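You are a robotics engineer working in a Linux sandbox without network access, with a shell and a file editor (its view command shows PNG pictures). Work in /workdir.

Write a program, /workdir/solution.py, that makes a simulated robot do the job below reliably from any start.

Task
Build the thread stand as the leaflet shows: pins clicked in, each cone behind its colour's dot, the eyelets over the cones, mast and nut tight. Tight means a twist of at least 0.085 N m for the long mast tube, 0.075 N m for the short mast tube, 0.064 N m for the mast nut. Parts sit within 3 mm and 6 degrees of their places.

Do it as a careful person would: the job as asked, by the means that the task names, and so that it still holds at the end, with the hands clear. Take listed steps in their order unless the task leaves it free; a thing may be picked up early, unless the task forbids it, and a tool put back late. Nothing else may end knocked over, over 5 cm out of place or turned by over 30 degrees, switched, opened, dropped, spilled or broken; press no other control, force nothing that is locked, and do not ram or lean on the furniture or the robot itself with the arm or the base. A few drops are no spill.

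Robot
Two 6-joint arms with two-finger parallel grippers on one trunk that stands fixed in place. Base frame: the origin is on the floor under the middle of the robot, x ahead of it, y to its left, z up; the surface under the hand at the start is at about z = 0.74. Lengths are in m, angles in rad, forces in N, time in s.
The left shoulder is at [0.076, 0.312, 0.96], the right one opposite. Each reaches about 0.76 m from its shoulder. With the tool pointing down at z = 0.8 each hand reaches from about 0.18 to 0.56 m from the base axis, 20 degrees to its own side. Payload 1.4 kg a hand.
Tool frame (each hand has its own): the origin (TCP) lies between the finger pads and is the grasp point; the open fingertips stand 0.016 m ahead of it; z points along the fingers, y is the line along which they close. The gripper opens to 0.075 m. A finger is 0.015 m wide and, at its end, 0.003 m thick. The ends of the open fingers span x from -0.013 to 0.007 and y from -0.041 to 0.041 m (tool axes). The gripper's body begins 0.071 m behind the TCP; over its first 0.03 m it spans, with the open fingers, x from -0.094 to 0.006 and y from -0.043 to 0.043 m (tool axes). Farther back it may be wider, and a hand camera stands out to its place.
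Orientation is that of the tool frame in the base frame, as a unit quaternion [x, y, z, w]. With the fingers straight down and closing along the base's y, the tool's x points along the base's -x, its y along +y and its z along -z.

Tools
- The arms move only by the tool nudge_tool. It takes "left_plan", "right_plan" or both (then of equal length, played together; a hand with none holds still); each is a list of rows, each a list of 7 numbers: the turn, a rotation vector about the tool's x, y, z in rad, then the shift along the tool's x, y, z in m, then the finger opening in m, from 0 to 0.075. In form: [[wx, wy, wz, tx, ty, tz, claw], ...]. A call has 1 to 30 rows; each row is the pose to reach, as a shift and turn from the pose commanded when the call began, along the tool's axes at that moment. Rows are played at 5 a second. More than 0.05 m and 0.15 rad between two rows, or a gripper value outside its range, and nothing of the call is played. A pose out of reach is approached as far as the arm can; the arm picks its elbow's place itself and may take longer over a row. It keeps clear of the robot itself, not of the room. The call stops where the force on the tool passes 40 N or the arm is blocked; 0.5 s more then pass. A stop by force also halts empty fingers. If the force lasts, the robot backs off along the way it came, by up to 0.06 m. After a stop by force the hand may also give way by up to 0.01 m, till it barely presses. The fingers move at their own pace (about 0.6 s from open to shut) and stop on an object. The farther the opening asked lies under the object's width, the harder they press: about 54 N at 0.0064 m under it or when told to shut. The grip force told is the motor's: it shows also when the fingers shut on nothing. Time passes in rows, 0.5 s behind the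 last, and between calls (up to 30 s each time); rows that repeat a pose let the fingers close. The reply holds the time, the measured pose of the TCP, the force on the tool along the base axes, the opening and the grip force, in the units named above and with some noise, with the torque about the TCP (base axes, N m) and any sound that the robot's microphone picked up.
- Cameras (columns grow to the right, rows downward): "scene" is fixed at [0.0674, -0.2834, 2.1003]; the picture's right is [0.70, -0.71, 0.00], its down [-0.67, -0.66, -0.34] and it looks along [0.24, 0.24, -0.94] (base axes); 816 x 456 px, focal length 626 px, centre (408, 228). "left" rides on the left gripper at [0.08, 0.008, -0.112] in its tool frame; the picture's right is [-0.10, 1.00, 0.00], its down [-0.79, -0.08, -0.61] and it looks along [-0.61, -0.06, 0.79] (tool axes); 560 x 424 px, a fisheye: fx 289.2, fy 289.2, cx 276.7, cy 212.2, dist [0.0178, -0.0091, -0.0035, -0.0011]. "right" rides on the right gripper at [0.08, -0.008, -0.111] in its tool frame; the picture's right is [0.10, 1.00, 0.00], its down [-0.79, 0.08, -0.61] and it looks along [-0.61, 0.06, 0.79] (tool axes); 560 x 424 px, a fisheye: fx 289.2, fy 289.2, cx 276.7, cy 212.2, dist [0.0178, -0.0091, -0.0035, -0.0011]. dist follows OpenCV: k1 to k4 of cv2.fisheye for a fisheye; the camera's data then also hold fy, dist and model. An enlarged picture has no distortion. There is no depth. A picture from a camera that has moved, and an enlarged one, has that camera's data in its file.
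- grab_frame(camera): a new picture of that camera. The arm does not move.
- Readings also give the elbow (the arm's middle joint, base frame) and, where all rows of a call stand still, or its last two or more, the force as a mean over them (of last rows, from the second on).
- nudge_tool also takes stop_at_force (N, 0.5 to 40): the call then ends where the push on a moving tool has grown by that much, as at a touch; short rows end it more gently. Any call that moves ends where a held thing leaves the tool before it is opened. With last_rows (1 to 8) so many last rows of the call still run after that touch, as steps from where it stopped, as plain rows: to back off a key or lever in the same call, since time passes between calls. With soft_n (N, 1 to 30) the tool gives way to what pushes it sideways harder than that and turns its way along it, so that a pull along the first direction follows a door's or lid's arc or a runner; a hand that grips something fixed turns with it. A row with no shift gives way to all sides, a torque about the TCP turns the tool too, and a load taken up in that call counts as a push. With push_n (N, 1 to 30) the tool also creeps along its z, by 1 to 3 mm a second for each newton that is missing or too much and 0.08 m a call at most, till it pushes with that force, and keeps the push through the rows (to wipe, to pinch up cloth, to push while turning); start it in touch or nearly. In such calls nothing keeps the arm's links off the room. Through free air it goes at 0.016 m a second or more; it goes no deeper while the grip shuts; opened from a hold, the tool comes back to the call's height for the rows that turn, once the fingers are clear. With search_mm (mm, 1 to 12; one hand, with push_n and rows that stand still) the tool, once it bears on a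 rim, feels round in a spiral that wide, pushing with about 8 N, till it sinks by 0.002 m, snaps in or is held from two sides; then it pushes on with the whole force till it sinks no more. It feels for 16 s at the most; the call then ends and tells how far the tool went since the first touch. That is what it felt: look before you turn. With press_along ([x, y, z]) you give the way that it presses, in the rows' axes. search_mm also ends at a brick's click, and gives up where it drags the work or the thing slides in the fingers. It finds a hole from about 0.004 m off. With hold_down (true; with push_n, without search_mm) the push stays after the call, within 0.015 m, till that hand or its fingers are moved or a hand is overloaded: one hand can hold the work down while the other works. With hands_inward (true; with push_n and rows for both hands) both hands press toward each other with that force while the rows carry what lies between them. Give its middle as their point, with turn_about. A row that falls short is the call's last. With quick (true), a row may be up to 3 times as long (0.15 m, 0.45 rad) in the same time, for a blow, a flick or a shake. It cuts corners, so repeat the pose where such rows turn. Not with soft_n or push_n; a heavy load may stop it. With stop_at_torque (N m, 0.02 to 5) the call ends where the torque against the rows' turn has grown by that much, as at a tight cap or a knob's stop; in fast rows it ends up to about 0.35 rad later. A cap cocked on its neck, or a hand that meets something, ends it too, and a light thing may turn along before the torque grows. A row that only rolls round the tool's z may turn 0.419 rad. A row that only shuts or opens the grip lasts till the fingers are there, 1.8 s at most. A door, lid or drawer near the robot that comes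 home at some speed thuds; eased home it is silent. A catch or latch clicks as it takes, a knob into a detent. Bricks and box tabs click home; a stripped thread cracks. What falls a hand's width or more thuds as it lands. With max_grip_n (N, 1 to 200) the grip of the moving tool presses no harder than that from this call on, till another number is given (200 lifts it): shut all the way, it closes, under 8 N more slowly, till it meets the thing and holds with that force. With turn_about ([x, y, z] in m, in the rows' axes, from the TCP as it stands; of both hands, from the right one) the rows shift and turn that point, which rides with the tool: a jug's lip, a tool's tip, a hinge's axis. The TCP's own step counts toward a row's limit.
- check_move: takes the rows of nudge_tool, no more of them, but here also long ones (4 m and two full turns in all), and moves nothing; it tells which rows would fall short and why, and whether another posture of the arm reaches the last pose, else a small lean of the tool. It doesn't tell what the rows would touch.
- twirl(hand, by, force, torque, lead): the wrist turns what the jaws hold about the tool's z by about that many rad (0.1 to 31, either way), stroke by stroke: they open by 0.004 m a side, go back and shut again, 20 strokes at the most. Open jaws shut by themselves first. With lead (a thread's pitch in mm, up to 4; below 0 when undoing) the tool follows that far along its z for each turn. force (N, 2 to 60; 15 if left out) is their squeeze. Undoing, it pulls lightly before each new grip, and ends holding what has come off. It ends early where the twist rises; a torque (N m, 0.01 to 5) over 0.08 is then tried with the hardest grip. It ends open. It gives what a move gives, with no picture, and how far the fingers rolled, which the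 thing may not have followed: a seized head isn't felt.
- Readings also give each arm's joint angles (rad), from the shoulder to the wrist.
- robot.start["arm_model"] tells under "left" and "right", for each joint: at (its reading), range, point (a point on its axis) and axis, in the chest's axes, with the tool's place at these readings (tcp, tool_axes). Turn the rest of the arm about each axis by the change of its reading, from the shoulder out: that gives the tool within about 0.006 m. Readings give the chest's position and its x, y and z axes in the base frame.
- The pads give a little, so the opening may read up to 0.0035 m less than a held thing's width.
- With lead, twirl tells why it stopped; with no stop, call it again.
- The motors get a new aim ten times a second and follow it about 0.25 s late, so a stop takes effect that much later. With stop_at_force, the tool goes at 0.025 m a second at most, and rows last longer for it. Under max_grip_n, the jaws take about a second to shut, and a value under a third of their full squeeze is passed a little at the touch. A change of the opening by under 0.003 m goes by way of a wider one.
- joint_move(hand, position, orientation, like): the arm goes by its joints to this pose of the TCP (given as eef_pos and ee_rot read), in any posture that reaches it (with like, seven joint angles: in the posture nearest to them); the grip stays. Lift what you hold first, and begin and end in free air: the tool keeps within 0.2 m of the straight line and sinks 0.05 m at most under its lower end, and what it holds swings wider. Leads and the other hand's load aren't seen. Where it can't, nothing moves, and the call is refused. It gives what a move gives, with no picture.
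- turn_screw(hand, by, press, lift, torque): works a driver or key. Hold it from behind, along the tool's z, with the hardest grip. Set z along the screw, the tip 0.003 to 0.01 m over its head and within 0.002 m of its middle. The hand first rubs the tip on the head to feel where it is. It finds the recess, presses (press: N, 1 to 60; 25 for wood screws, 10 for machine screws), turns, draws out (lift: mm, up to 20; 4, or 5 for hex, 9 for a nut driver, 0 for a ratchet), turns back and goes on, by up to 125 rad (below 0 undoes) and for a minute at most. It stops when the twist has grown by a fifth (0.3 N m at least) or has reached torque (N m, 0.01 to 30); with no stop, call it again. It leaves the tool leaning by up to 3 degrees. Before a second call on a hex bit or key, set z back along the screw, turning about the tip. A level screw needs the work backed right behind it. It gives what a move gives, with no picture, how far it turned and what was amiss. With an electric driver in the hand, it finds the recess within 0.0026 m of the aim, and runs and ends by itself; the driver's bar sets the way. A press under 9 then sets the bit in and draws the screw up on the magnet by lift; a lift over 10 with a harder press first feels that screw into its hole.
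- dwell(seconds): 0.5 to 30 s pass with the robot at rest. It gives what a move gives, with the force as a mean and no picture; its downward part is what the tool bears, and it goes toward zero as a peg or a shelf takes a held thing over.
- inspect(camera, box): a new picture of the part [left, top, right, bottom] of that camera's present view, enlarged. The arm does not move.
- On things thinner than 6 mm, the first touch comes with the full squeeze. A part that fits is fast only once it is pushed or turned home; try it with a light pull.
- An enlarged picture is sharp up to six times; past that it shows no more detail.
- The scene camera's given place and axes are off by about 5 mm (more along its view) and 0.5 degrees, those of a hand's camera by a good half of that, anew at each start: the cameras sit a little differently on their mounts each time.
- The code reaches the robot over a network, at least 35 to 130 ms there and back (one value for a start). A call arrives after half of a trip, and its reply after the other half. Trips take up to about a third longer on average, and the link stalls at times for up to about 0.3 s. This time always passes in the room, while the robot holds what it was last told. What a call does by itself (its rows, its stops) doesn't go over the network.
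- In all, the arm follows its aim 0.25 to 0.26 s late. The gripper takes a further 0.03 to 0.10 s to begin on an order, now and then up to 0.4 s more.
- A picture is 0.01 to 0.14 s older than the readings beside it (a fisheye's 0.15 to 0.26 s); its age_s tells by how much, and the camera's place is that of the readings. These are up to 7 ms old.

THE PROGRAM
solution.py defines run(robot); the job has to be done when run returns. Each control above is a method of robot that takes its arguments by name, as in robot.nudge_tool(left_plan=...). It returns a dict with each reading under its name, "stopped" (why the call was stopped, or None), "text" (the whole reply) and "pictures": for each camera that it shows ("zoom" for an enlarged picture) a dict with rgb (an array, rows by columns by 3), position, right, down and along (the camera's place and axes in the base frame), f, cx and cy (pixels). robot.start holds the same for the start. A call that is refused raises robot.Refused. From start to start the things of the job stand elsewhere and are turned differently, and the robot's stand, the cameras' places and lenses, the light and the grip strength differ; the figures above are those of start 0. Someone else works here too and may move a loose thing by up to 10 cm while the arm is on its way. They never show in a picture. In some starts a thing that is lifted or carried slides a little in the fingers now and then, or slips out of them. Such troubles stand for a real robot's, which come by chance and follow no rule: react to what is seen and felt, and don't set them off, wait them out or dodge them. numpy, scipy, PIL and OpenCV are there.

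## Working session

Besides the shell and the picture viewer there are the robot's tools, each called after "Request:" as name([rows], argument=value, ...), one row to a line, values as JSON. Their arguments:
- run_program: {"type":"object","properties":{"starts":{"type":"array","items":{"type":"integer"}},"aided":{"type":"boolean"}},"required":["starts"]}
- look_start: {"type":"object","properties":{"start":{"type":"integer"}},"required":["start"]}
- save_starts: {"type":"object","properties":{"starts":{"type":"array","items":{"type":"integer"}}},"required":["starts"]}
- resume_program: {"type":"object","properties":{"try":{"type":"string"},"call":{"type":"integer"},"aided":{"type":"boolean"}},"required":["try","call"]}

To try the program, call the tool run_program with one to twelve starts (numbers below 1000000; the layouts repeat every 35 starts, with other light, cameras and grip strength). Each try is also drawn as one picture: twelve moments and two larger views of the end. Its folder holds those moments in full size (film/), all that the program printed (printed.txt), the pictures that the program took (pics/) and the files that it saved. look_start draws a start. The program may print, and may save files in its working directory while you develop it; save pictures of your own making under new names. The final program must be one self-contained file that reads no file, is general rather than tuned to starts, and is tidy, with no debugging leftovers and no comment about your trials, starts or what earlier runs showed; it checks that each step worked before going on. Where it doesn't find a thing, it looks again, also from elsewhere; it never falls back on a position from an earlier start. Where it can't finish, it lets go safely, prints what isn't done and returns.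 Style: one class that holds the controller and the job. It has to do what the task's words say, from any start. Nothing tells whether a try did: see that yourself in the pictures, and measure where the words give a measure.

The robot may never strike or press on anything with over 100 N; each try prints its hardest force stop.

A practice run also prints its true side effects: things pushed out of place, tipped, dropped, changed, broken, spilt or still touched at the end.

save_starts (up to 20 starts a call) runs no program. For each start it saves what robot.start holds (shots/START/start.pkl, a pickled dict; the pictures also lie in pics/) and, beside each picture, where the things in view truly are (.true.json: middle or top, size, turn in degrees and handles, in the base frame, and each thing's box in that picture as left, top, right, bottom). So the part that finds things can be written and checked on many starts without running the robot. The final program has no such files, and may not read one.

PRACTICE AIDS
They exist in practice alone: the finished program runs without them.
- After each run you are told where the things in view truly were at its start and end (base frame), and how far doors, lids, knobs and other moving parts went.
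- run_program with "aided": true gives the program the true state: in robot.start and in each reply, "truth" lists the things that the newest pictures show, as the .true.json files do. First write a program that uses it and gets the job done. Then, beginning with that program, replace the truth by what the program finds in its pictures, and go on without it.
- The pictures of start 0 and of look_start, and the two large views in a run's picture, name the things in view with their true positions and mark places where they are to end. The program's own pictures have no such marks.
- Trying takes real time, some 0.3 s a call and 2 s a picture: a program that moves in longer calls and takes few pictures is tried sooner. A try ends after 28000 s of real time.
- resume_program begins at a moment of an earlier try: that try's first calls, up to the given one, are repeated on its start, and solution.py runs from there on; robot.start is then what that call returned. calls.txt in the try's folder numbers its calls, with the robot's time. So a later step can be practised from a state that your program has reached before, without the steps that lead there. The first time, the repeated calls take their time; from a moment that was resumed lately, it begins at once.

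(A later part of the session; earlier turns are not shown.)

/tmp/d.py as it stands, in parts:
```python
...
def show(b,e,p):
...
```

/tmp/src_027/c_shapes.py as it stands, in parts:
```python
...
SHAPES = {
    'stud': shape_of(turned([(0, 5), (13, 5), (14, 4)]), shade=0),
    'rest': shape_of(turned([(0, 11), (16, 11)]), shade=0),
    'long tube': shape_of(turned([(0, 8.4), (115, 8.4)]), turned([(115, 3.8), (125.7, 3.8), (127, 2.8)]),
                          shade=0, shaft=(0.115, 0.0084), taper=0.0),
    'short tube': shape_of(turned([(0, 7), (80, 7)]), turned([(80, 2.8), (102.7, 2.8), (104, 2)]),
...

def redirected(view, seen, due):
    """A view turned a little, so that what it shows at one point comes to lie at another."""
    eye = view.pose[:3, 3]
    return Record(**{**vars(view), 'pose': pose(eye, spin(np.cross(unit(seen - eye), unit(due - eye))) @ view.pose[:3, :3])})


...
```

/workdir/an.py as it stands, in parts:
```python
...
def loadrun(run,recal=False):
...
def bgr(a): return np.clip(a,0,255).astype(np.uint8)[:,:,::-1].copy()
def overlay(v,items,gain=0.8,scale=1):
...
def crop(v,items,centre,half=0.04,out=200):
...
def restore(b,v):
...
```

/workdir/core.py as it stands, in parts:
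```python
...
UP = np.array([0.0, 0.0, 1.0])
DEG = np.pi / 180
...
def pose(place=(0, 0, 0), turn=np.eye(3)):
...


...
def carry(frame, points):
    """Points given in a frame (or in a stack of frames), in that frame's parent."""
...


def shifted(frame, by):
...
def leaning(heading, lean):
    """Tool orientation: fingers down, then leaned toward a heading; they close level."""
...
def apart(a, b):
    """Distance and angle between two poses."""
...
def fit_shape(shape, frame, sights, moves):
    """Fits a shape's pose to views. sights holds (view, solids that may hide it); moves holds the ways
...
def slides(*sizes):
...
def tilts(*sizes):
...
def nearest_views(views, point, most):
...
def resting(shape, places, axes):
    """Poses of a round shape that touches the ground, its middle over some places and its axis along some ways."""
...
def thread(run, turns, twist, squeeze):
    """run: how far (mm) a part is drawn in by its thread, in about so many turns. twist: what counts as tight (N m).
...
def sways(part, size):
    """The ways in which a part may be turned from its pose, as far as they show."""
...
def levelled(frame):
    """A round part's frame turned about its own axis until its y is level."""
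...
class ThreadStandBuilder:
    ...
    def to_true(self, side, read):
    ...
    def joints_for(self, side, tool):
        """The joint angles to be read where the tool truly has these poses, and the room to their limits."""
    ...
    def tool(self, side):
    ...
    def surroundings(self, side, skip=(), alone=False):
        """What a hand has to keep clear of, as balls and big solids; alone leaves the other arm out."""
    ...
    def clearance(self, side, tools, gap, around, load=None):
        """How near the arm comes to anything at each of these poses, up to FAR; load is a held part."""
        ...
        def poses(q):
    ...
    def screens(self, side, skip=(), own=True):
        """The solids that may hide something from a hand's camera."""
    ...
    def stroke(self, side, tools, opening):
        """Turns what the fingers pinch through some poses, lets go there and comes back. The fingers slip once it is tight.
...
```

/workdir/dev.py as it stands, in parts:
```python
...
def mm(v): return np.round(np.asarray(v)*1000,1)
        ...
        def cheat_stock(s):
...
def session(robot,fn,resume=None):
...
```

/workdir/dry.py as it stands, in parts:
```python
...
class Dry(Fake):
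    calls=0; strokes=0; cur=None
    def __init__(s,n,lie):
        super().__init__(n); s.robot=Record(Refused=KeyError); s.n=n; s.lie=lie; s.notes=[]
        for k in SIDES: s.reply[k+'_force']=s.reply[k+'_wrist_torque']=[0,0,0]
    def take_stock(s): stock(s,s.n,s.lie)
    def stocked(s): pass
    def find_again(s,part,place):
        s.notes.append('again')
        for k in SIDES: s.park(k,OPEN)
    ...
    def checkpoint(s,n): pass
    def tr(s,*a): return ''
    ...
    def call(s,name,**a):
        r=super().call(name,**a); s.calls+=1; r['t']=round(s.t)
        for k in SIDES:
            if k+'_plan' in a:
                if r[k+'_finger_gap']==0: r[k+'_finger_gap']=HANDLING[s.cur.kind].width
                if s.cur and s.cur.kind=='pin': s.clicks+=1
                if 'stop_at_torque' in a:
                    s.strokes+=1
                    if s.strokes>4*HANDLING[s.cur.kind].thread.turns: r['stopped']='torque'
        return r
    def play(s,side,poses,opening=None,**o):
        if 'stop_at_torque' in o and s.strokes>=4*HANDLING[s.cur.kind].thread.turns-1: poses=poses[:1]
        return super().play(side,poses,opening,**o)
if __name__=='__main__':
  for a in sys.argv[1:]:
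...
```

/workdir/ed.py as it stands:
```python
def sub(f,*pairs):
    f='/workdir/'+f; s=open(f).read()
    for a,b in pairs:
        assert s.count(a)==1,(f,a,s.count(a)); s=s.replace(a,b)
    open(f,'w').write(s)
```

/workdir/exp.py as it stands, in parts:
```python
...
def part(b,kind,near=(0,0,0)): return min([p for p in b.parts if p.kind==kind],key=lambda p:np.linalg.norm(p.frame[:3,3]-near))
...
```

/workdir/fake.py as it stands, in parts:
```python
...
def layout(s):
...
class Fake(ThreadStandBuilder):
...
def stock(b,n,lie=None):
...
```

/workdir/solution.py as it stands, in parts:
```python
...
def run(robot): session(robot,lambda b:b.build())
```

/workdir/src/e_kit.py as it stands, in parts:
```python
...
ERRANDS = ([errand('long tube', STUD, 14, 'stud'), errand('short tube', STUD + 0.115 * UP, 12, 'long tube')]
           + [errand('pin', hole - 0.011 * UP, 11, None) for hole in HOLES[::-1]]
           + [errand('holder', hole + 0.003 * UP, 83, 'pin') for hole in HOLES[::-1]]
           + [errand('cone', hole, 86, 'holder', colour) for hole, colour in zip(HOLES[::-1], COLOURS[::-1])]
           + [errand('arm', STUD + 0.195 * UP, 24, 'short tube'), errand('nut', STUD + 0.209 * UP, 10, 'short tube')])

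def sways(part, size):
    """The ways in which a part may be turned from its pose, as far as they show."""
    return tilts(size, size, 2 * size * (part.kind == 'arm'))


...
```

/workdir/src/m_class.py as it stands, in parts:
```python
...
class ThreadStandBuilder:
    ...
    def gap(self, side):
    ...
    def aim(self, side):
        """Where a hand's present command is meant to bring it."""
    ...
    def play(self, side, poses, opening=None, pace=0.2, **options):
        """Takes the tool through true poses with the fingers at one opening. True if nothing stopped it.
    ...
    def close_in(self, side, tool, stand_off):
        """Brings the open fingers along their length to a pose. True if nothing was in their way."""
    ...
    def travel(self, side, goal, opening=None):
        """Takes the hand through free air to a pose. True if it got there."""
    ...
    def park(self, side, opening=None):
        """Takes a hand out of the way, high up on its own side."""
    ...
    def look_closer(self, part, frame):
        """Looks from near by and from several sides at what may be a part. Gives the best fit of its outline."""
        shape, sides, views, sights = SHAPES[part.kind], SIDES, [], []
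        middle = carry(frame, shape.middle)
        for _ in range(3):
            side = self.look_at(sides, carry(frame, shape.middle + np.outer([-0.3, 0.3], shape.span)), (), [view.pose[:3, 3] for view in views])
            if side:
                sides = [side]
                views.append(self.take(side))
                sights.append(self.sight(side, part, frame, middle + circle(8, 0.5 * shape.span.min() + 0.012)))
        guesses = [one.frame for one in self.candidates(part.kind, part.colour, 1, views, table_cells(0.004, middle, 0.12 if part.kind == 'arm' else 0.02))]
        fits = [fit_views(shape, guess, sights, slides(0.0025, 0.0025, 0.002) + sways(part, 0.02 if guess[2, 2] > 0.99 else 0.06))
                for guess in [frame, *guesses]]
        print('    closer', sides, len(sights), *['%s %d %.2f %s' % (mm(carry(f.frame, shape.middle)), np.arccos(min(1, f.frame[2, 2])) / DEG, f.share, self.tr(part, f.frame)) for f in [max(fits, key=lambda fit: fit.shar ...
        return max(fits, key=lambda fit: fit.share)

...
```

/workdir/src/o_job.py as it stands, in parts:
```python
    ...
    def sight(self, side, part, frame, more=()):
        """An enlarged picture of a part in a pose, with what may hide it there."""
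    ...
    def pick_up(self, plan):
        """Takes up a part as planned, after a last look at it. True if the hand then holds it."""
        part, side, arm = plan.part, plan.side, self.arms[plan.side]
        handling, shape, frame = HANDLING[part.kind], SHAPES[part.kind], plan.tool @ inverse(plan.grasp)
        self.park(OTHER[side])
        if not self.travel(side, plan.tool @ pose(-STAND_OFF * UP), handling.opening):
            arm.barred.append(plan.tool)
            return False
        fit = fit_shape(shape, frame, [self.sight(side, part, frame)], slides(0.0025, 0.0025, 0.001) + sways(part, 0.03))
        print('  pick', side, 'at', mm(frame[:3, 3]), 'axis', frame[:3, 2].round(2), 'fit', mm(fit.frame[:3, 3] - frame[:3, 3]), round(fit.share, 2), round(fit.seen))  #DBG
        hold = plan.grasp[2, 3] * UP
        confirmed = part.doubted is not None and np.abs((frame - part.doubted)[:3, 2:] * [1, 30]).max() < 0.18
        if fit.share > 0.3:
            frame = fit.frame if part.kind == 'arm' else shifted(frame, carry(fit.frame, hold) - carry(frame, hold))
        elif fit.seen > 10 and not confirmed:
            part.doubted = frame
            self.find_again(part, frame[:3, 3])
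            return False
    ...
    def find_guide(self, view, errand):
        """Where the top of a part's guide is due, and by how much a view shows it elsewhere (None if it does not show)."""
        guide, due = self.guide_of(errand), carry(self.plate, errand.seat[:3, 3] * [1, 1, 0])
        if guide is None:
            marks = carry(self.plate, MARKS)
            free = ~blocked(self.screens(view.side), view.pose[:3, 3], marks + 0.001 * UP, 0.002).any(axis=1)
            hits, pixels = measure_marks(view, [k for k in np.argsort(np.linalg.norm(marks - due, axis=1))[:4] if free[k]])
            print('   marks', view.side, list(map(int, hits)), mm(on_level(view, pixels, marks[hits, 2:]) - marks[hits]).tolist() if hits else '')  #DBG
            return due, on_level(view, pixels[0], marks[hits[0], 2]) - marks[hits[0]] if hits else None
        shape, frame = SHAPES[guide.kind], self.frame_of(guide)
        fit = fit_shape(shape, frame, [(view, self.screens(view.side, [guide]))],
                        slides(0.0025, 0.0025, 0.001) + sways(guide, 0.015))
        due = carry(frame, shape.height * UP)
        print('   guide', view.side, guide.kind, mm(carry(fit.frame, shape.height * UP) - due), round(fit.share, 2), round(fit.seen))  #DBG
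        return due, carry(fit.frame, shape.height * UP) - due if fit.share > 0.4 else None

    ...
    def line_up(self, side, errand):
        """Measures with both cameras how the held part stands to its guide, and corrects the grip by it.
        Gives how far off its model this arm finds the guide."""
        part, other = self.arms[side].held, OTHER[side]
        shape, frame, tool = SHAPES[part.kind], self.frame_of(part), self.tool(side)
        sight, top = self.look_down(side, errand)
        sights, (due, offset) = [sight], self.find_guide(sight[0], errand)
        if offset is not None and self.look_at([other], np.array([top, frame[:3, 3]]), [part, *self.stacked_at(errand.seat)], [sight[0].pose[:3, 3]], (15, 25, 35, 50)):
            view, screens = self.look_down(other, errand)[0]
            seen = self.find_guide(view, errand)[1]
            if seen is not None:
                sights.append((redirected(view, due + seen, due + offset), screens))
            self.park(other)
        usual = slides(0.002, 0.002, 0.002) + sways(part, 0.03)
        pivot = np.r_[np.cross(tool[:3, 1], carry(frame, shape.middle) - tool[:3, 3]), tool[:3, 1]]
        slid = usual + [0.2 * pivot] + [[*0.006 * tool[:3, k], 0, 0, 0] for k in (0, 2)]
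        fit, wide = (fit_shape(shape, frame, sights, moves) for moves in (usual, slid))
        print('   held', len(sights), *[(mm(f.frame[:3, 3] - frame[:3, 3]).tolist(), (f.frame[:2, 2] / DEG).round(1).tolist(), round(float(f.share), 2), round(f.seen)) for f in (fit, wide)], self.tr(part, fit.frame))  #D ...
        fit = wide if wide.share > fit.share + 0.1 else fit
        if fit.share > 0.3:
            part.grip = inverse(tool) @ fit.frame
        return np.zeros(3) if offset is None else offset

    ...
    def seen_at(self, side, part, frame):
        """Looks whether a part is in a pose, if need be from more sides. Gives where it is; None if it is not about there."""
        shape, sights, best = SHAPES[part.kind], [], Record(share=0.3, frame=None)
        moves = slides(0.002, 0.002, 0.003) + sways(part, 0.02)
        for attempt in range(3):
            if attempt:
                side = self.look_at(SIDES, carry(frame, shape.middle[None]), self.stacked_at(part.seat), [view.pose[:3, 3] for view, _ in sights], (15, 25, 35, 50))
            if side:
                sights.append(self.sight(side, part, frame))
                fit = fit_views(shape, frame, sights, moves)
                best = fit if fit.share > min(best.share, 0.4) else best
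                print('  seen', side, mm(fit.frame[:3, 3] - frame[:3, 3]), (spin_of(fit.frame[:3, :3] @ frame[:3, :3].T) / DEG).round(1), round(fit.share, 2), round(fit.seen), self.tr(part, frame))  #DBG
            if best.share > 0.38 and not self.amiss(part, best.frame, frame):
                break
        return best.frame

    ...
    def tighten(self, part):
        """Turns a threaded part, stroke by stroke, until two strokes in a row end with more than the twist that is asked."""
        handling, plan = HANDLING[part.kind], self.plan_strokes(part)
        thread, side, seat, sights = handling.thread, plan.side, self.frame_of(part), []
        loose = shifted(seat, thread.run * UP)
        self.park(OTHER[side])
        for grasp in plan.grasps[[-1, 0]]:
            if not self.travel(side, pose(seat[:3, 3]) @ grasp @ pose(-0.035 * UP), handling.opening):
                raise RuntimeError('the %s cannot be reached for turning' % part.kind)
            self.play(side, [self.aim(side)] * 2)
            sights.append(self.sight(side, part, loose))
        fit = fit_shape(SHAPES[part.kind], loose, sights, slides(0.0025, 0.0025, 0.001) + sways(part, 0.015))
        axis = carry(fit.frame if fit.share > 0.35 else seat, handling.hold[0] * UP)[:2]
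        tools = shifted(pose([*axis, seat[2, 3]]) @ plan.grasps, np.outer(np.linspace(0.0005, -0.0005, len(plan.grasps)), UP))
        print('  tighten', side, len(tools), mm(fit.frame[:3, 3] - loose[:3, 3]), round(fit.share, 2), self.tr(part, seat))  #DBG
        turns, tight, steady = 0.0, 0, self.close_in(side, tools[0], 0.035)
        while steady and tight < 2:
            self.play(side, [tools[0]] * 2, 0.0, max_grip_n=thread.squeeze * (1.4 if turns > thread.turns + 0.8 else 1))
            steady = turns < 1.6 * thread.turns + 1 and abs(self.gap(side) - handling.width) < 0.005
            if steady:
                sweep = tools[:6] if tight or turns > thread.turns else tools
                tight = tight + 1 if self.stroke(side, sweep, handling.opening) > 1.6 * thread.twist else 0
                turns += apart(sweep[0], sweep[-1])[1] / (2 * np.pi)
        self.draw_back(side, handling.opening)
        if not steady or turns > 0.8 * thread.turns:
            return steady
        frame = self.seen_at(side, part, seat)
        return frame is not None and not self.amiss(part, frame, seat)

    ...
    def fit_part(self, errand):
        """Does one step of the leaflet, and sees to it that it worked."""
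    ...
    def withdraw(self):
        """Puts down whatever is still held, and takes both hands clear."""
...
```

```bash
cd /workdir && python - <<'E'
from an import *
import fake
ims=[]
for run,call in(('027_start251',824),('027_start252',887)):
    b,V,L=loadrun(run); O=fake.layout(int(run[-3:])%35)[1]
    vs=[v for v in V if v.n<call][-1:]
    for v in vs:
        print(run,v.n,v.side,v.whole,v.rgb.shape,mm(v.tool[:3,3]),v.tool[:3,:3].round(2).tolist(),mm(v.pose[:3,3]))
        ims.append(cv2.resize(bgr(255*(v.rgb/255)**0.6),(560,424)))
    vs=[v for v in V if v.whole and v.n<call]
    P=np.array([-0.227,0.07,-0.012]) if '251' in run else np.array([-0.229,0.301,-0.012])
    near=nearest_views(vs,P,6); print([(v.n,mm(v.pose[:3,3]).tolist()) for v in near])
    for v in near[:6]: ims.append(crop(v,[],P,0.07,280))
    for i in range(call-9,call+1):
        n,a,r=L[i-1]
        s='right' if '251' in run else 'left'
        if s+'_plan' in a: print(i,len(a[s+'_plan']),a[s+'_plan'][-1][-1],r['t'],mm(b.to_true(s,pose(r[s+'_eef_pos'],Rotation.from_quat(r[s+'_ee_rot']).as_matrix()))[:3,3]),r[s+'_force'],r[s+'_finger_gap'],r.get('heard'),[(mm(np.array(t['centre'])-O).tolist(),t['tilt'],t['yaw']) for t in r.get('truth') or [] if t['name']=='cone holder' and t['tilt']>30])
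big=[i for i in ims if i.shape[0]==424]; sm=[i for i in ims if i.shape[0]==280]
while len(sm)%4: sm.append(np.zeros((280,280,3),np.uint8))
cv2.imwrite('/tmp/v.png',np.vstack([np.hstack(big)]+[np.hstack(sm[k:k+4]) for k in range(0,len(sm),4)]))
E
```

```text
027_start251 817 right False (560, 560, 3) [-199.8   53.3   36.3] [[0.68, -0.5, -0.53], [-0.4, -0.86, 0.31], [-0.62, 0.01, -0.79]] [-84.2  -1.   73.9]
[(774, [-338.1, 104.8, 242.7]), (770, [-119.7, 12.7, 243.6]), (101, [-273.0, 85.2, 268.0]), (722, [-325.5, 129.9, 248.8]), (728, [-114.7, 131.5, 250.3]), (801, [-307.2, 84.7, 272.5])]
815 20 0.054 1376.9 [-176.5   33.8   50.2] [-1.2, -0.9, 0.7] 0.0537 None [([-226.0, 70.0, -12.0], 97, -65.0)]
816 2 0.054 1377.8 [-200.1   53.1   36.4] [0.2, -0.8, 0.4] 0.0537 None [([-226.0, 70.0, -12.0], 97, -65.0)]
818 2 0.054 1379.2 [-200.3   58.3   30.1] [-2.2, -1.6, 0.1] 0.0537 None [([-226.0, 70.0, -12.0], 97, -65.0)]
819 2 0.054 1380.2 [-205.    61.9   23. ] [0.2, -0.9, -0.3] 0.0537 None [([-226.0, 70.0, -12.0], 97, -65.0)]
820 2 0.054 1381.2 [-208.8   64.5   16.1] [0.7, -0.3, 0.4] 0.0537 None [([-226.0, 70.0, -12.0], 97, -65.0)]
821 2 0.054 1382.1 [-213.5   66.3    7.9] [0.4, -0.1, 0.5] 0.0537 None [([-226.0, 70.0, -12.0], 97, -65.0)]
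822 2 0.054 1383.1 [-218.1   70.     1.8] [-0.4, 0.6, 0.5] 0.0537 None [([-226.0, 70.0, -12.0], 97, -65.0)]
823 2 0.054 1384.1 [-221.1   70.6   -3.8] [0.0, 0.2, 1.0] 0.0537 None [([-226.0, 70.0, -12.0], 97, -65.0)]
824 3 0.0 1387.0 [-222.7   70.8   -4.8] [0.7, -0.2, -0.4] 0.0 thud [([-485.0, 187.0, -707.0], 97, 47.0)]
027_start252 878 left False (560, 560, 3) [-204.1  304.7   39.5] [[-0.9, -0.18, -0.41], [-0.16, 0.98, -0.08], [0.41, -0.0, -0.91]] [-231.5  307.6  178.7]
[(190, [-106.2, 326.6, 242.2]), (227, [-106.8, 326.9, 243.4]), (210, [-66.9, 244.3, 240.6]), (207, [-67.8, 224.1, 242.6]), (230, [-67.5, 224.3, 242.5]), (720, [-216.8, 354.8, 301.5])]
879 2 0.054 1451.1 [-208.8  304.4   32.1] [0.1, 0.3, 0.2] 0.0542 None [([-229.0, 301.0, -12.0], 97, -105.0)]
880 2 0.054 1452.0 [-211.8  303.5   23.4] [0.7, 0.7, 1.1] 0.0542 None [([-229.0, 301.0, -12.0], 97, -105.0)]
881 2 0.054 1453.0 [-214.9  303.3   15.4] [0.1, -0.1, 0.6] 0.0542 None [([-229.0, 301.0, -12.0], 97, -105.0)]
882 2 0.054 1454.0 [-219.6  302.5    7.1] [0.4, 1.4, 1.1] 0.0542 None [([-229.0, 301.0, -12.0], 97, -105.0)]
883 2 0.054 1454.9 [-224.2  302.4   -1.4] [-0.1, 0.2, 1.0] 0.0542 None [([-229.0, 301.0, -12.0], 97, -105.0)]
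884 2 0.054 1455.9 [-225.7  302.1   -5.2] [3.4, 1.6, 7.9] 0.0538 None [([-229.0, 301.0, -12.0], 97, -105.0)]
885 2 0.054 1456.9 [-226.1  301.8   -5.2] [3.8, 0.8, 10.4] 0.0538 None [([-229.0, 301.0, -12.0], 97, -105.0)]
886 2 0.054 1457.8 [-226.1  301.5   -5.2] [3.5, 1.3, 10.6] 0.0538 None [([-229.0, 301.0, -12.0], 97, -105.0)]
887 3 0.0 1461.2 [-228.6  300.2   -5.1] [4.3, 0.9, 10.2] 0.0 thud, thud [([-994.0, 419.0, -752.0], 180, -126.0)]
```

View /tmp/v.png

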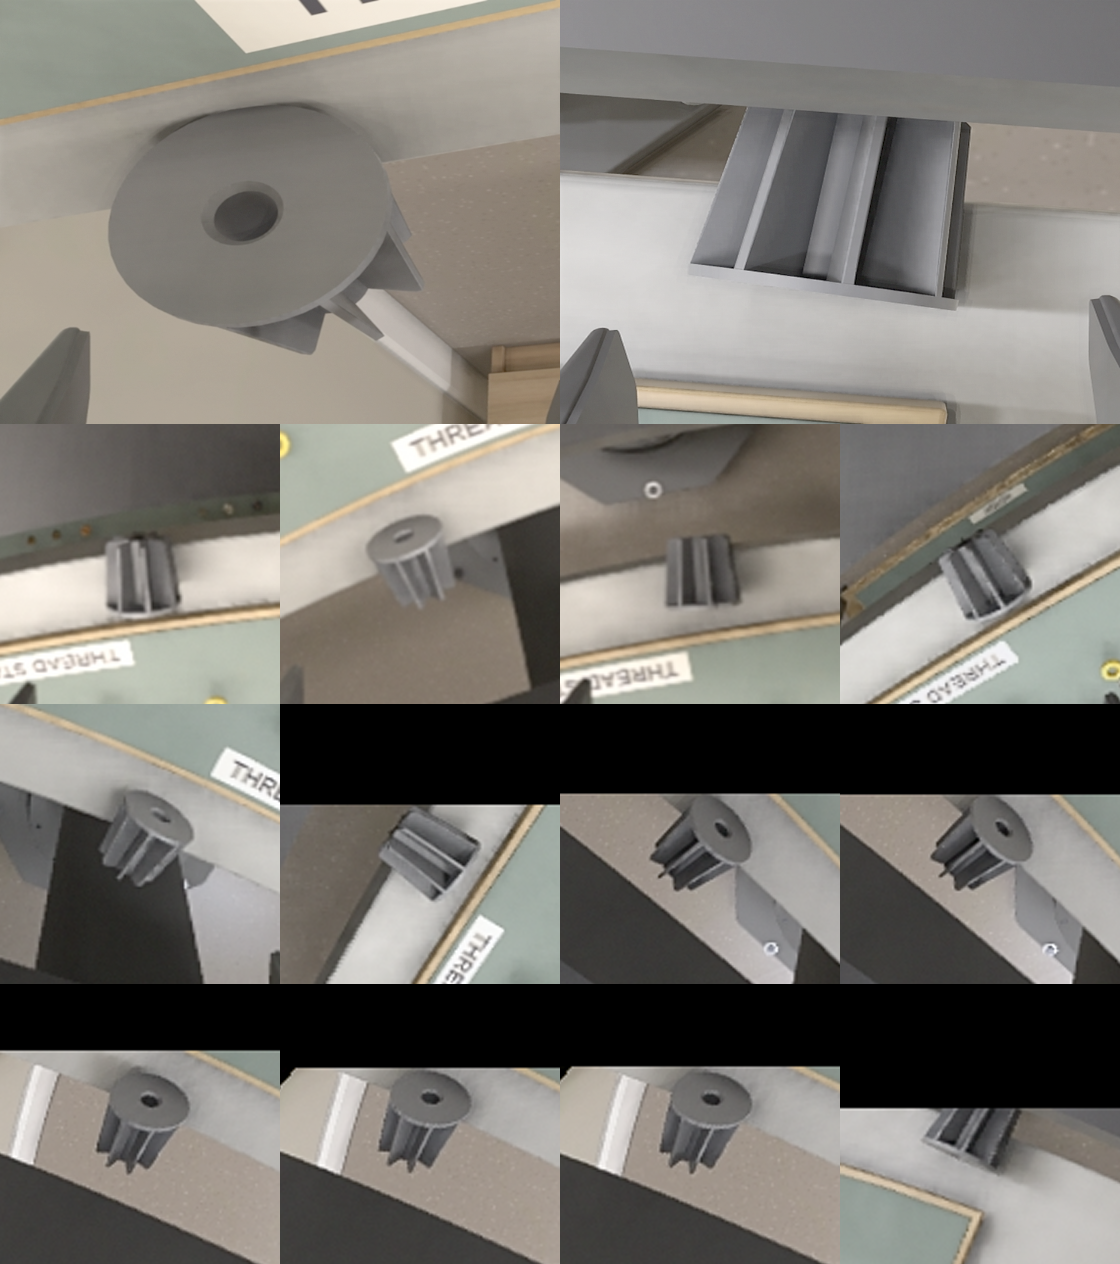

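```bash
cd /workdir && cat > /tmp/e.py <<'E'
import sys; sys.path.insert(0,'/workdir')
from fake import *
for n,lie in((6,171),(7,168)):
    b=Fake(n); stock(b,n,lie*DEG)
    p=[p for p in b.parts if p.kind=='holder' and p.frame[2,2]<0.5][0]
    print(n,mm(p.frame[:3,3]),p.frame[:3,2].round(2),'trunk front',(b.arms['left'].root[0,3]+0.157).round(3))
    F=levelled(p.frame); ax=F[:3,2]; h0=np.arctan2(ax[1],ax[0])
    for side in SIDES:
        around=b.surroundings(side,[p],alone=True)
        for at in (0.006,0.012):
          print(side,'at',at)
          for dh in (-20,-10,0,10,20):
            row=[]
            for flip in (0,1):
              for lean in (-50,-40,-30,-20,-10,0,10,20,30,40,50):
                R=leaning(h0+dh*DEG+flip*np.pi,lean*DEG*(1-2*flip)); T=pose(carry(F,at*UP),R)@pose(-0.006*UP)
                path=T@pose(np.outer([0,-0.025,-0.05],UP)); room=b.joints_for(side,path)[1].min()
                cl=b.clearance(side,path,0.05,around).min() if room>0 else 0
                row.append('%3d/%-3d'%(100*room,1000*cl) if room>0 else '   .   ')
              row.append('|')
            print('  %3d'%dh,''.join(row))
E
python /tmp/e.py
```

```text
6 [-209.5   67.4  -10. ] [-0.98  0.16 -0.12] trunk front -0.298
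left at 0.006
  -20    .      .      .      .      .      .      .      .      .      .      .   |  1/-41 18/-42 33/-33 43/-31 54/-9  65/3   63/2   41/1   18/-5    .      .   |
  -10    .      .      .      .      .      .      .      .      .      .      .   | 12/-41 25/-42 35/-33 44/-31 54/-9  64/5   65/4   44/3   23/-4    .      .   |
    0   7/-24  4/-36   .      .      .      .      .      .      .      .      .   | 25/-41 32/-42 38/-33 45/-31 54/-9  63/9   67/7   48/4   28/-4   7/-16   .   |
   10  34/-24 29/-36 21/-42 12/-36  3/-22   .      .      .      .      .      .   | 35/-41 37/-42 41/-33 47/-31 54/-9  62/9   68/10  54/5   35/-5  16/-15   .   |
   20  43/-24 42/-36 42/-42 33/-42 23/-29 12/-15   .      .      .      .      .   | 42/-41 43/-42 45/-33 48/-31 54/-9  60/8   66/7   60/4   44/-3  26/-17  6/-16|
left at 0.012
  -20    .      .      .      .      .      .      .      .      .      .      .   |  0/-42 17/-42 32/-34 42/-32 53/-10 64/7   64/6   43/4   20/-3    .      .   |
  -10    .      .      .      .      .      .      .      .      .      .      .   | 12/-42 24/-42 34/-34 43/-32 53/-10 63/8   66/7   46/4   25/-3   2/-7    .   |
    0  12/-25  7/-37  1/-42   .      .      .      .      .      .      .      .   | 25/-42 31/-42 37/-34 44/-32 53/-10 62/8   69/9   50/5   30/-6   9/-5    .   |
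   10  34/-25 33/-37 24/-42 15/-42  5/-28   .      .      .      .      .      .   | 34/-42 36/-42 40/-34 46/-32 52/-10 60/8   67/9   55/6   37/-5  18/-4    .   |
   20  42/-25 42/-37 42/-42 35/-42 25/-33 14/-21  0/-10   .      .      .      .   | 41/-42 42/-42 44/-34 47/-32 52/-10 59/8   64/9   61/4   46/-2  28/-6   9/-17|
right at 0.006
  -20    .    21/-36 37/-42 48/-42 55/-31 60/-21 57/-12 47/-1  37/5   25/4   10/-11|   .     8/-42 21/-33 32/-31 42/-9  51/3   58/2   59/1   53/-5  43/-15 29/-17|
  -10  34/-24 48/-36 56/-42 61/-42 55/-31 48/-19 39/-9  29/2   18/8    5/8     .   | 14/-41 28/-42 40/-33 51/-31 60/-9  60/5   54/4   45/3   33/-4  17/-16   .   |
    0  65/-24 57/-36 50/-42 44/-41 38/-28 31/-14 21/-3  11/8     .      .      .   | 39/-41 51/-42 61/-33 69/-31 66/-9  57/9   46/7   32/4   12/-4    .      .   |
   10  38/-24 34/-36 30/-42 25/-36 19/-22 13/-9   4/2     .      .      .      .   | 66/-41 74/-42 81/-33 81/-31 69/-9  55/9   38/10  17/5     .      .      .   |
   20  10/-24 10/-36  9/-42  5/-42  1/-29   .      .      .      .      .      .   | 71/-41 82/-42 86/-33 89/-31 72/-9  53/8   31/7     .      .      .      .   |
right at 0.012
  -20    .    20/-37 36/-42 47/-42 55/-37 60/-27 58/-18 49/-7  38/5   26/6   12/-12|   .     6/-42 19/-34 31/-32 41/-10 50/7   57/6   61/4   55/-3  46/-6  32/-17|
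  -10  32/-26 46/-37 55/-42 61/-42 57/-36 50/-25 41/-15 30/-3  19/8    6/6     .   | 12/-42 27/-42 39/-34 49/-32 58/-10 60/8   55/7   47/4   36/-3  20/-7    .   |
    0  65/-25 59/-37 52/-42 46/-42 39/-33 32/-20 23/-9  12/2    1/8     .      .   | 37/-42 49/-42 59/-34 68/-32 66/-10 58/8   48/9   34/5   15/-6    .      .   |
   10  40/-25 36/-37 32/-42 27/-42 21/-28 14/-15  5/-3    .      .      .      .   | 64/-42 72/-42 79/-34 81/-32 69/-10 56/8   40/9   19/6     .      .      .   |
   20  12/-25 12/-37 10/-42  7/-42  2/-33   .      .      .      .      .      .   | 71/-42 82/-42 86/-34 89/-32 72/-10 54/8   32/9    3/4     .      .      .   |
7 [-212.6  297.5  -10. ] [-0.97  0.21 -0.12] trunk front -0.248
left at 0.006
  -20   1/-40   .      .      .      .      .      .      .      .      .      .   |   .      .      .     1/-31  9/-15 19/-2  26/4   34/3   40/2   46/-1  33/-16|
  -10    .      .      .      .      .      .      .      .      .      .      .   |   .      .      .      .     9/-9  20/5   28/8   36/6   42/3   45/-1  30/-16|
    0    .      .      .      .      .      .      .      .      .      .      .   |   .      .      .      .     9/-15 20/-8  29/7   37/3   44/0   43/-7  28/-16|
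   10    .      .      .      .      .      .      .      .      .      .      .   |   .      .      .      .     9/-35 21/-13 30/6   38/0   45/-4  41/-10 26/-16|
   20    .      .      .      .      .      .      .      .      .      .      .   |   .      .      .      .     9/-17 21/-4  30/10  38/0   45/-6  41/-17 26/-17|
left at 0.012
  -20   1/-40   .      .      .      .      .      .      .      .      .      .   |   .      .      .      .     7/-19 17/-8  25/-1  32/4   39/4   44/-2  35/-17|
  -10    .      .      .      .      .      .      .      .      .      .      .   |   .      .      .      .     7/-14 18/0   26/7   34/8   41/5   47/-2  32/-17|
    0    .      .      .      .      .      .      .      .      .      .      .   |   .      .      .      .     8/-13 19/-11 27/2   35/5   42/0   45/-2  30/-17|
   10    .      .      .      .      .      .      .      .      .      .      .   |   .      .      .      .     8/-31 19/-18 28/1   36/0   43/-6  43/-8  28/-17|
   20    .      .      .      .      .      .      .      .      .      .      .   |   .      .      .      .     8/-19 19/-9  28/8   36/3   43/-7  43/-6  27/-17|
right at 0.006
  -20    .      .      .      .      .      .      .      .      .      .      .   |   .      .      .      .      .      .      .      .      .      .      .   |
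  -10    .      .      .      .      .      .      .      .      .      .      .   |   .      .      .      .      .      .      .      .      .      .      .   |
    0    .      .      .      .      .      .      .      .      .      .      .   |   .      .      .      .      .      .      .      .      .      .      .   |
   10    .      .      .      .      .      .      .      .      .      .      .   |   .      .      .      .      .      .      .      .      .      .      .   |
   20    .      .      .      .      .      .      .      .      .      .      .   |   .      .      .      .      .      .      .      .      .      .      .   |
right at 0.012
  -20    .      .      .      .      .      .      .      .      .      .      .   |   .      .      .      .      .      .      .      .      .      .      .   |
  -10    .      .      .      .      .      .      .      .      .      .      .   |   .      .      .      .      .      .      .      .      .      .      .   |
    0    .      .      .      .      .      .      .      .      .      .      .   |   .      .      .      .      .      .      .      .      .      .      .   |
   10    .      .      .      .      .      .      .      .      .      .      .   |   .      .      .      .      .      .      .      .      .      .      .   |
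   20    .      .      .      .      .      .      .      .      .      .      .   |   .      .      .      .      .      .      .      .      .      .      .   |
```

```bash
cd /workdir && python - <<'E'
from an import *
import fake
ims=[]
for run,call in(('027_start251',824),('027_start252',887),('027_start252',850)):
    b,V,L=loadrun(run); O=fake.layout(int(run[-3:])%35)[1]
    v=[v for v in V if v.n<call and not v.whole and v.pose[2,3]<0.2 and v.pose[0,3]<-0.05][-1]; restore(b,v)
    p=[p for p in b.parts if p.kind=='holder' and p.seat is None][0]; F=p.frame; sh=SHAPES['holder']
    sc=b.screens(v.side,[p]); print(v.n,mm(F[:3,3]),F[:3,2])
    ims.append(cv2.resize(overlay(v,[('holder',F)],0.6),(400,400)))
    for mv in (slides(0.0025,0.0025,0.001)+sways(p,0.03),slides(0.003,0.003,0.004)+tilts(0.06,0.06,0.08)):
        f=fit_shape(sh,F,[(v,sc)],mv); print('  ',mm(carry(f.frame,sh.middle)-carry(F,sh.middle)),f.frame[:3,2],round(f.share,2),round(f.seen))
        ims.append(cv2.resize(overlay(v,[('holder',f.frame)],0.6),(400,400)))
cv2.imwrite('/tmp/v.png',np.vstack([np.hstack(ims[k:k+3]) for k in range(0,len(ims),3)]))
E
```

```text
817 [-208.8   68.    -6.6] [-0.974  0.146 -0.173]
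   [1.6 1.9 1.6] [-0.985  0.129 -0.114] 0.44 59
   [1.5 2.  1.5] [-0.99   0.095 -0.1  ] 0.5 64
878 [-211.7  297.8   -7.6] [-0.954  0.207 -0.215]
   [-4.1 -0.8 -0.3] [-0.961  0.211 -0.178] 0.12 71
   [-4.8 -2.7  1.3] [-0.992  0.087 -0.092] 0.35 69
825 [-211.3  298.5   -8.5] [-0.964  0.197 -0.178]
   [-3.8 -1.8  0.5] [-0.971  0.193 -0.144] 0.14 69
   [-6.9 -3.   0.6] [-0.994  0.085 -0.074] 0.43 70
```

View /tmp/v.png

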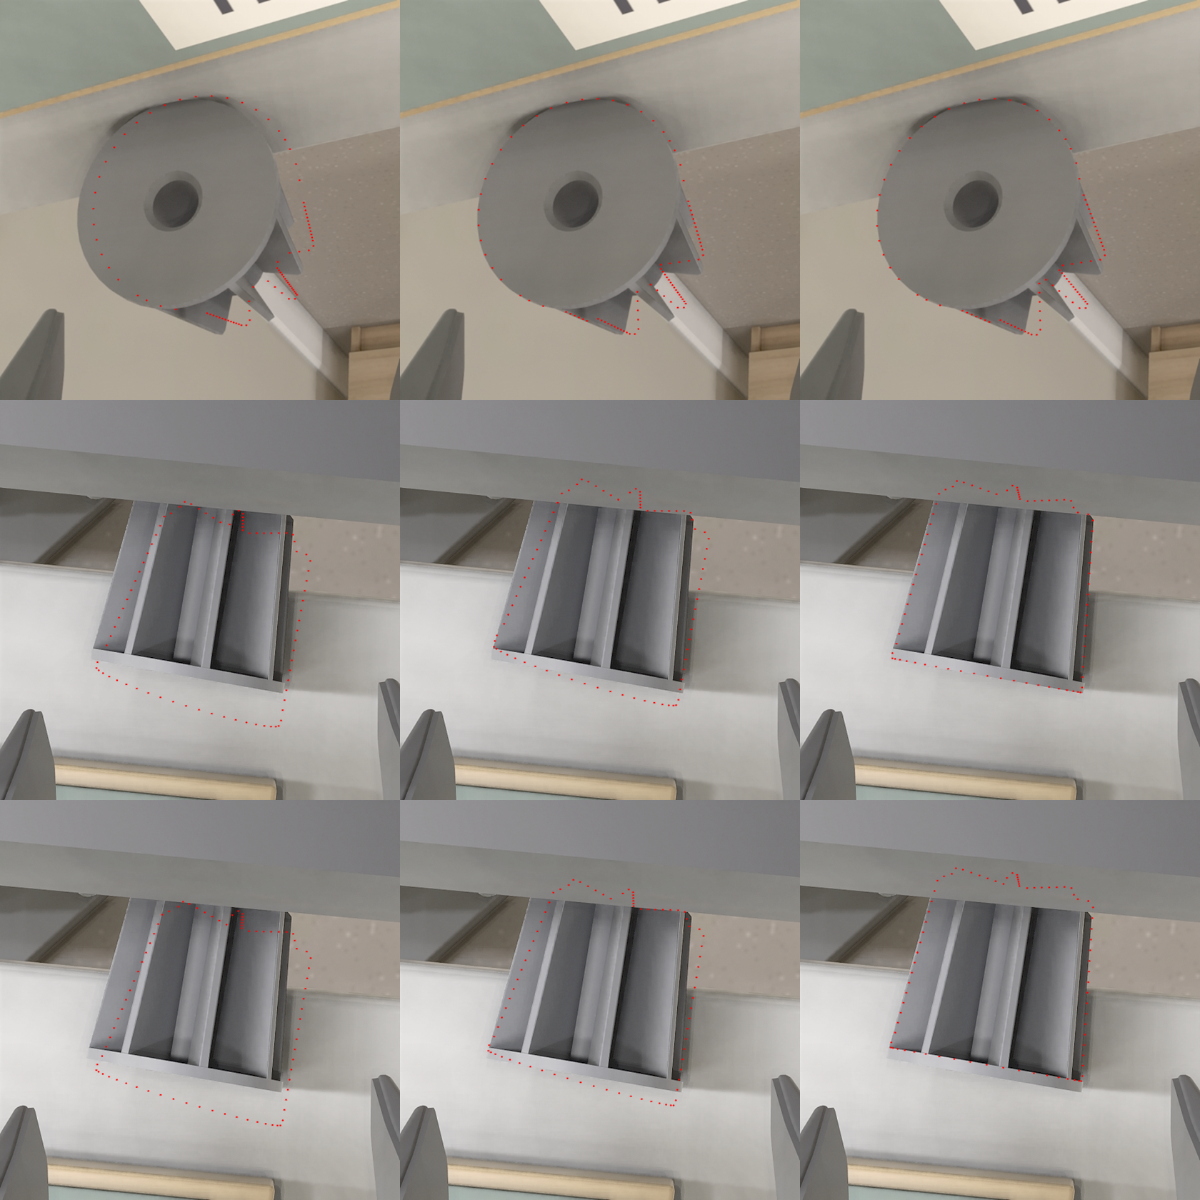

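```bash
cd /workdir && grep -n "sways" src/*.py | cut -c1-200 && python - <<'E'
from ed import sub
sub('src/e_kit.py',
('''def sways(part, size):
    """The ways in which a part may be turned from its pose, as far as they show."""
    return tilts(size, size, 2 * size * (part.kind == 'arm'))
''','''def sways(part, frame, size):
    """The ways in which a part may be turned from a pose, as far as they show."""
    return tilts(size, size, 2 * size * (part.kind == 'arm' or frame[2, 2] < 0.9))
'''))
sub('src/m_class.py',("sways(part, 0.02 if guess[2, 2] > 0.99 else 0.06)","sways(part, guess, 0.02 if guess[2, 2] > 0.99 else 0.05)"))
sub('src/o_job.py',
('''        fit = fit_shape(shape, frame, [self.sight(side, part, frame)], slides(0.0025, 0.0025, 0.001) + sways(part, 0.03))
''','''        usual = np.array(slides(0.0025, 0.0025, 0.001) + sways(part, frame, 0.03))
        fit = fit_either(shape, frame, [self.sight(side, part, frame)], usual, usual * [1.5, 1.5, 3, 1.7, 1.7, 1.7])
'''),
("sways(guide, 0.015)","sways(guide, frame, 0.015)"),
("usual = slides(0.002, 0.002, 0.002) + sways(part, 0.03)","usual = slides(0.002, 0.002, 0.002) + sways(part, frame, 0.03)"),
('''        fit, wide = (fit_shape(shape, frame, sights, moves) for moves in (usual, slid))
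        print('   held', len(sights), *[(mm(f.frame[:3, 3] - frame[:3, 3]).tolist(), (f.frame[:2, 2] / DEG).round(1).tolist(), round(float(f.share), 2), round(f.seen)) for f in (fit, wide)], self.tr(part, fit.frame))  #DBG
        fit = wide if wide.share > fit.share + 0.1 else fit
''','''        fit = fit_either(shape, frame, sights, usual, slid)
        print('   held', len(sights), *[(mm(f.frame[:3, 3] - frame[:3, 3]).tolist(), (f.frame[:2, 2] / DEG).round(1).tolist(), round(float(f.share), 2), round(f.seen)) for f in (fit,)], self.tr(part, fit.frame))  #DBG
'''),
("sways(part, 0.02)","sways(part, frame, 0.02)"),
("sways(part, 0.015)","sways(part, loose, 0.015)"))
sub('src/c_shapes.py',
('''def redirected(view, seen, due):''','''def fit_either(shape, frame, sights, usual, wide):
    """Fits a shape's pose within the usual moves, unless it fits clearly better within wider ones."""
    fits = [fit_shape(shape, frame, sights, moves) for moves in (usual, wide)]
    return fits[int(fits[1].share > fits[0].share + 0.1)]


def redirected(view, seen, due):'''))
E
./build.sh; cat > solution.py <<'E'
import sys; sys.path.insert(0,'/workdir')
from dev import *
def hold(b): return [(mm(np.array(t['centre'])-b.O).tolist(),t['tilt'],t['yaw']) for t in b.truth if t['name']=='cone holder' and t['tilt']>40]
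def job(b):
    b.cheat_stock(); b.checkpoint('e0')
    edge=[p for p in b.parts if p.kind=='holder' and p.frame[2,2]<0.5]
    if not edge:
        for k in (0,1,14,15): b.fit_part(ERRANDS[k]); b.checkpoint('e%d'%(k+1))
        b.withdraw(); return
    p=edge[0]; sh=SHAPES['holder']; p.frame=resting(sh,carry(p.frame,sh.middle),np.array([-0.99,0.09,-0.12])); F=p.frame
    side='left'; b.park('right')
    def tool(F): 
        h=np.arctan2(F[1,2],F[0,2]); return pose(carry(F,0.009*UP),leaning(h+np.pi,-12*DEG))@pose(-0.007*UP)
    print(b.travel(side,tool(F)@pose(-0.05*UP),0.054)); b.play(side,[b.aim(side)]*2)
    usual=np.array(slides(0.0025,0.0025,0.001)+sways(p,F,0.03)); fit=fit_either(sh,F,[b.sight(side,p,F)],usual,usual*[1.5,1.5,3,1.7,1.7,1.7])
    print('fit',mm(carry(fit.frame,sh.middle)-carry(F,sh.middle)),fit.frame[:3,2],fit.share,hold(b))
    p.frame=fit.frame; T=tool(fit.frame); b.T0=T; b.checkpoint('off')
    print(b.close_in(side,T,0.05),mm(b.tool(side)[:3,3]),mm(T[:3,3]),b.reply[side+'_force']); b.checkpoint('near')
    for g in (0.0505,0.047,0.0435,0.04,0.0365,0.033,0.0295):
        b.play(side,[b.aim(side)]*2,g,max_grip_n=30); b.sight(side,p,p.frame); print(g,mm(b.gap(side)),b.reply[side+'_finger_force'],hold(b))
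    b.play(side,[b.aim(side)]*2,0.0); print(mm(b.gap(side)),hold(b))
    b.play(side,shifted(b.aim(side),np.outer([0.003,0.01,0.02,0.035],[0.6,0,1]))); b.sight(side,p,shifted(p.frame,[0.02,0,0.035])); print(mm(b.gap(side)),hold(b))
def run(robot): session(robot,job)
E
python dry.py 30 2>&1 | tail -3
```

```text
src/e_kit.py:54:def sways(part, size):
src/m_class.py:507:        fits = [fit_views(shape, guess, sights, slides(0.0025, 0.0025, 0.002) + sways(part, 0.02 if guess[2, 2] > 0.99 else 0.06))
src/o_job.py:19:        fit = fit_shape(shape, frame, [self.sight(side, part, frame)], slides(0.0025, 0.0025, 0.001) + sways(part, 0.03))
src/o_job.py:107:                        slides(0.0025, 0.0025, 0.001) + sways(guide, 0.015))
src/o_job.py:133:        usual = slides(0.002, 0.002, 0.002) + sways(part, 0.03)
src/o_job.py:271:        moves = slides(0.002, 0.002, 0.003) + sways(part, 0.02)
src/o_job.py:315:        fit = fit_shape(SHAPES[part.kind], loose, sights, slides(0.0025, 0.0025, 0.001) + sways(part, 0.015))
    print('twist %.2f' % twist, [(t['name'][:6], t['yaw']) for t in self.truth if t['centre'][2] > 0.82 and 'cone' not in t['name']])  #DBG
                                                                    ^^^^^^^^^^
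AttributeError: 'Dry' object has no attribute 'truth'. Did you mean: 'trunk'?
```

```bash
cd /workdir && python - <<'E'
from ed import sub
sub('dry.py',("calls=0; strokes=0; cur=None","calls=0; strokes=0; cur=None; truth=[]"),
('''                if 'stop_at_torque' in a:
                    s.strokes+=1
                    if s.strokes>4*HANDLING[s.cur.kind].thread.turns: r['stopped']='torque'
''',''),
('''    def play(s,side,poses,opening=None,**o):
        if 'stop_at_torque' in o and s.strokes>=4*HANDLING[s.cur.kind].thread.turns-1: poses=poses[:1]
        return super().play(side,poses,opening,**o)
''','''    def stroke(s,side,tools,opening):
        super().stroke(side,tools,opening); s.strokes+=apart(tools[0],tools[-1])[1]/2/np.pi
        return 0.3*(s.strokes>HANDLING[s.cur.kind].thread.turns)
'''))
E
python dry.py 30 2>&1 | tail -3; grep -E "tighten|^long|^short|^nut" /tmp/dry_30.txt
```

```text
30 cpu 49 t 1222 calls 722 pics 73 [] []
long tube t 4 call 2 right lean 45 1.2 [] 
  tighten left 18 [0. 0. 0.] 0.6 
short tube t 174 call 82 right lean 45 1.1 [] 
  tighten left 18 [0. 0. 0.] 0.6 
nut t 936 call 595 left lean 45 2.7 [] 
  tighten left 16 [0. 0. 0.] 0.6 
```

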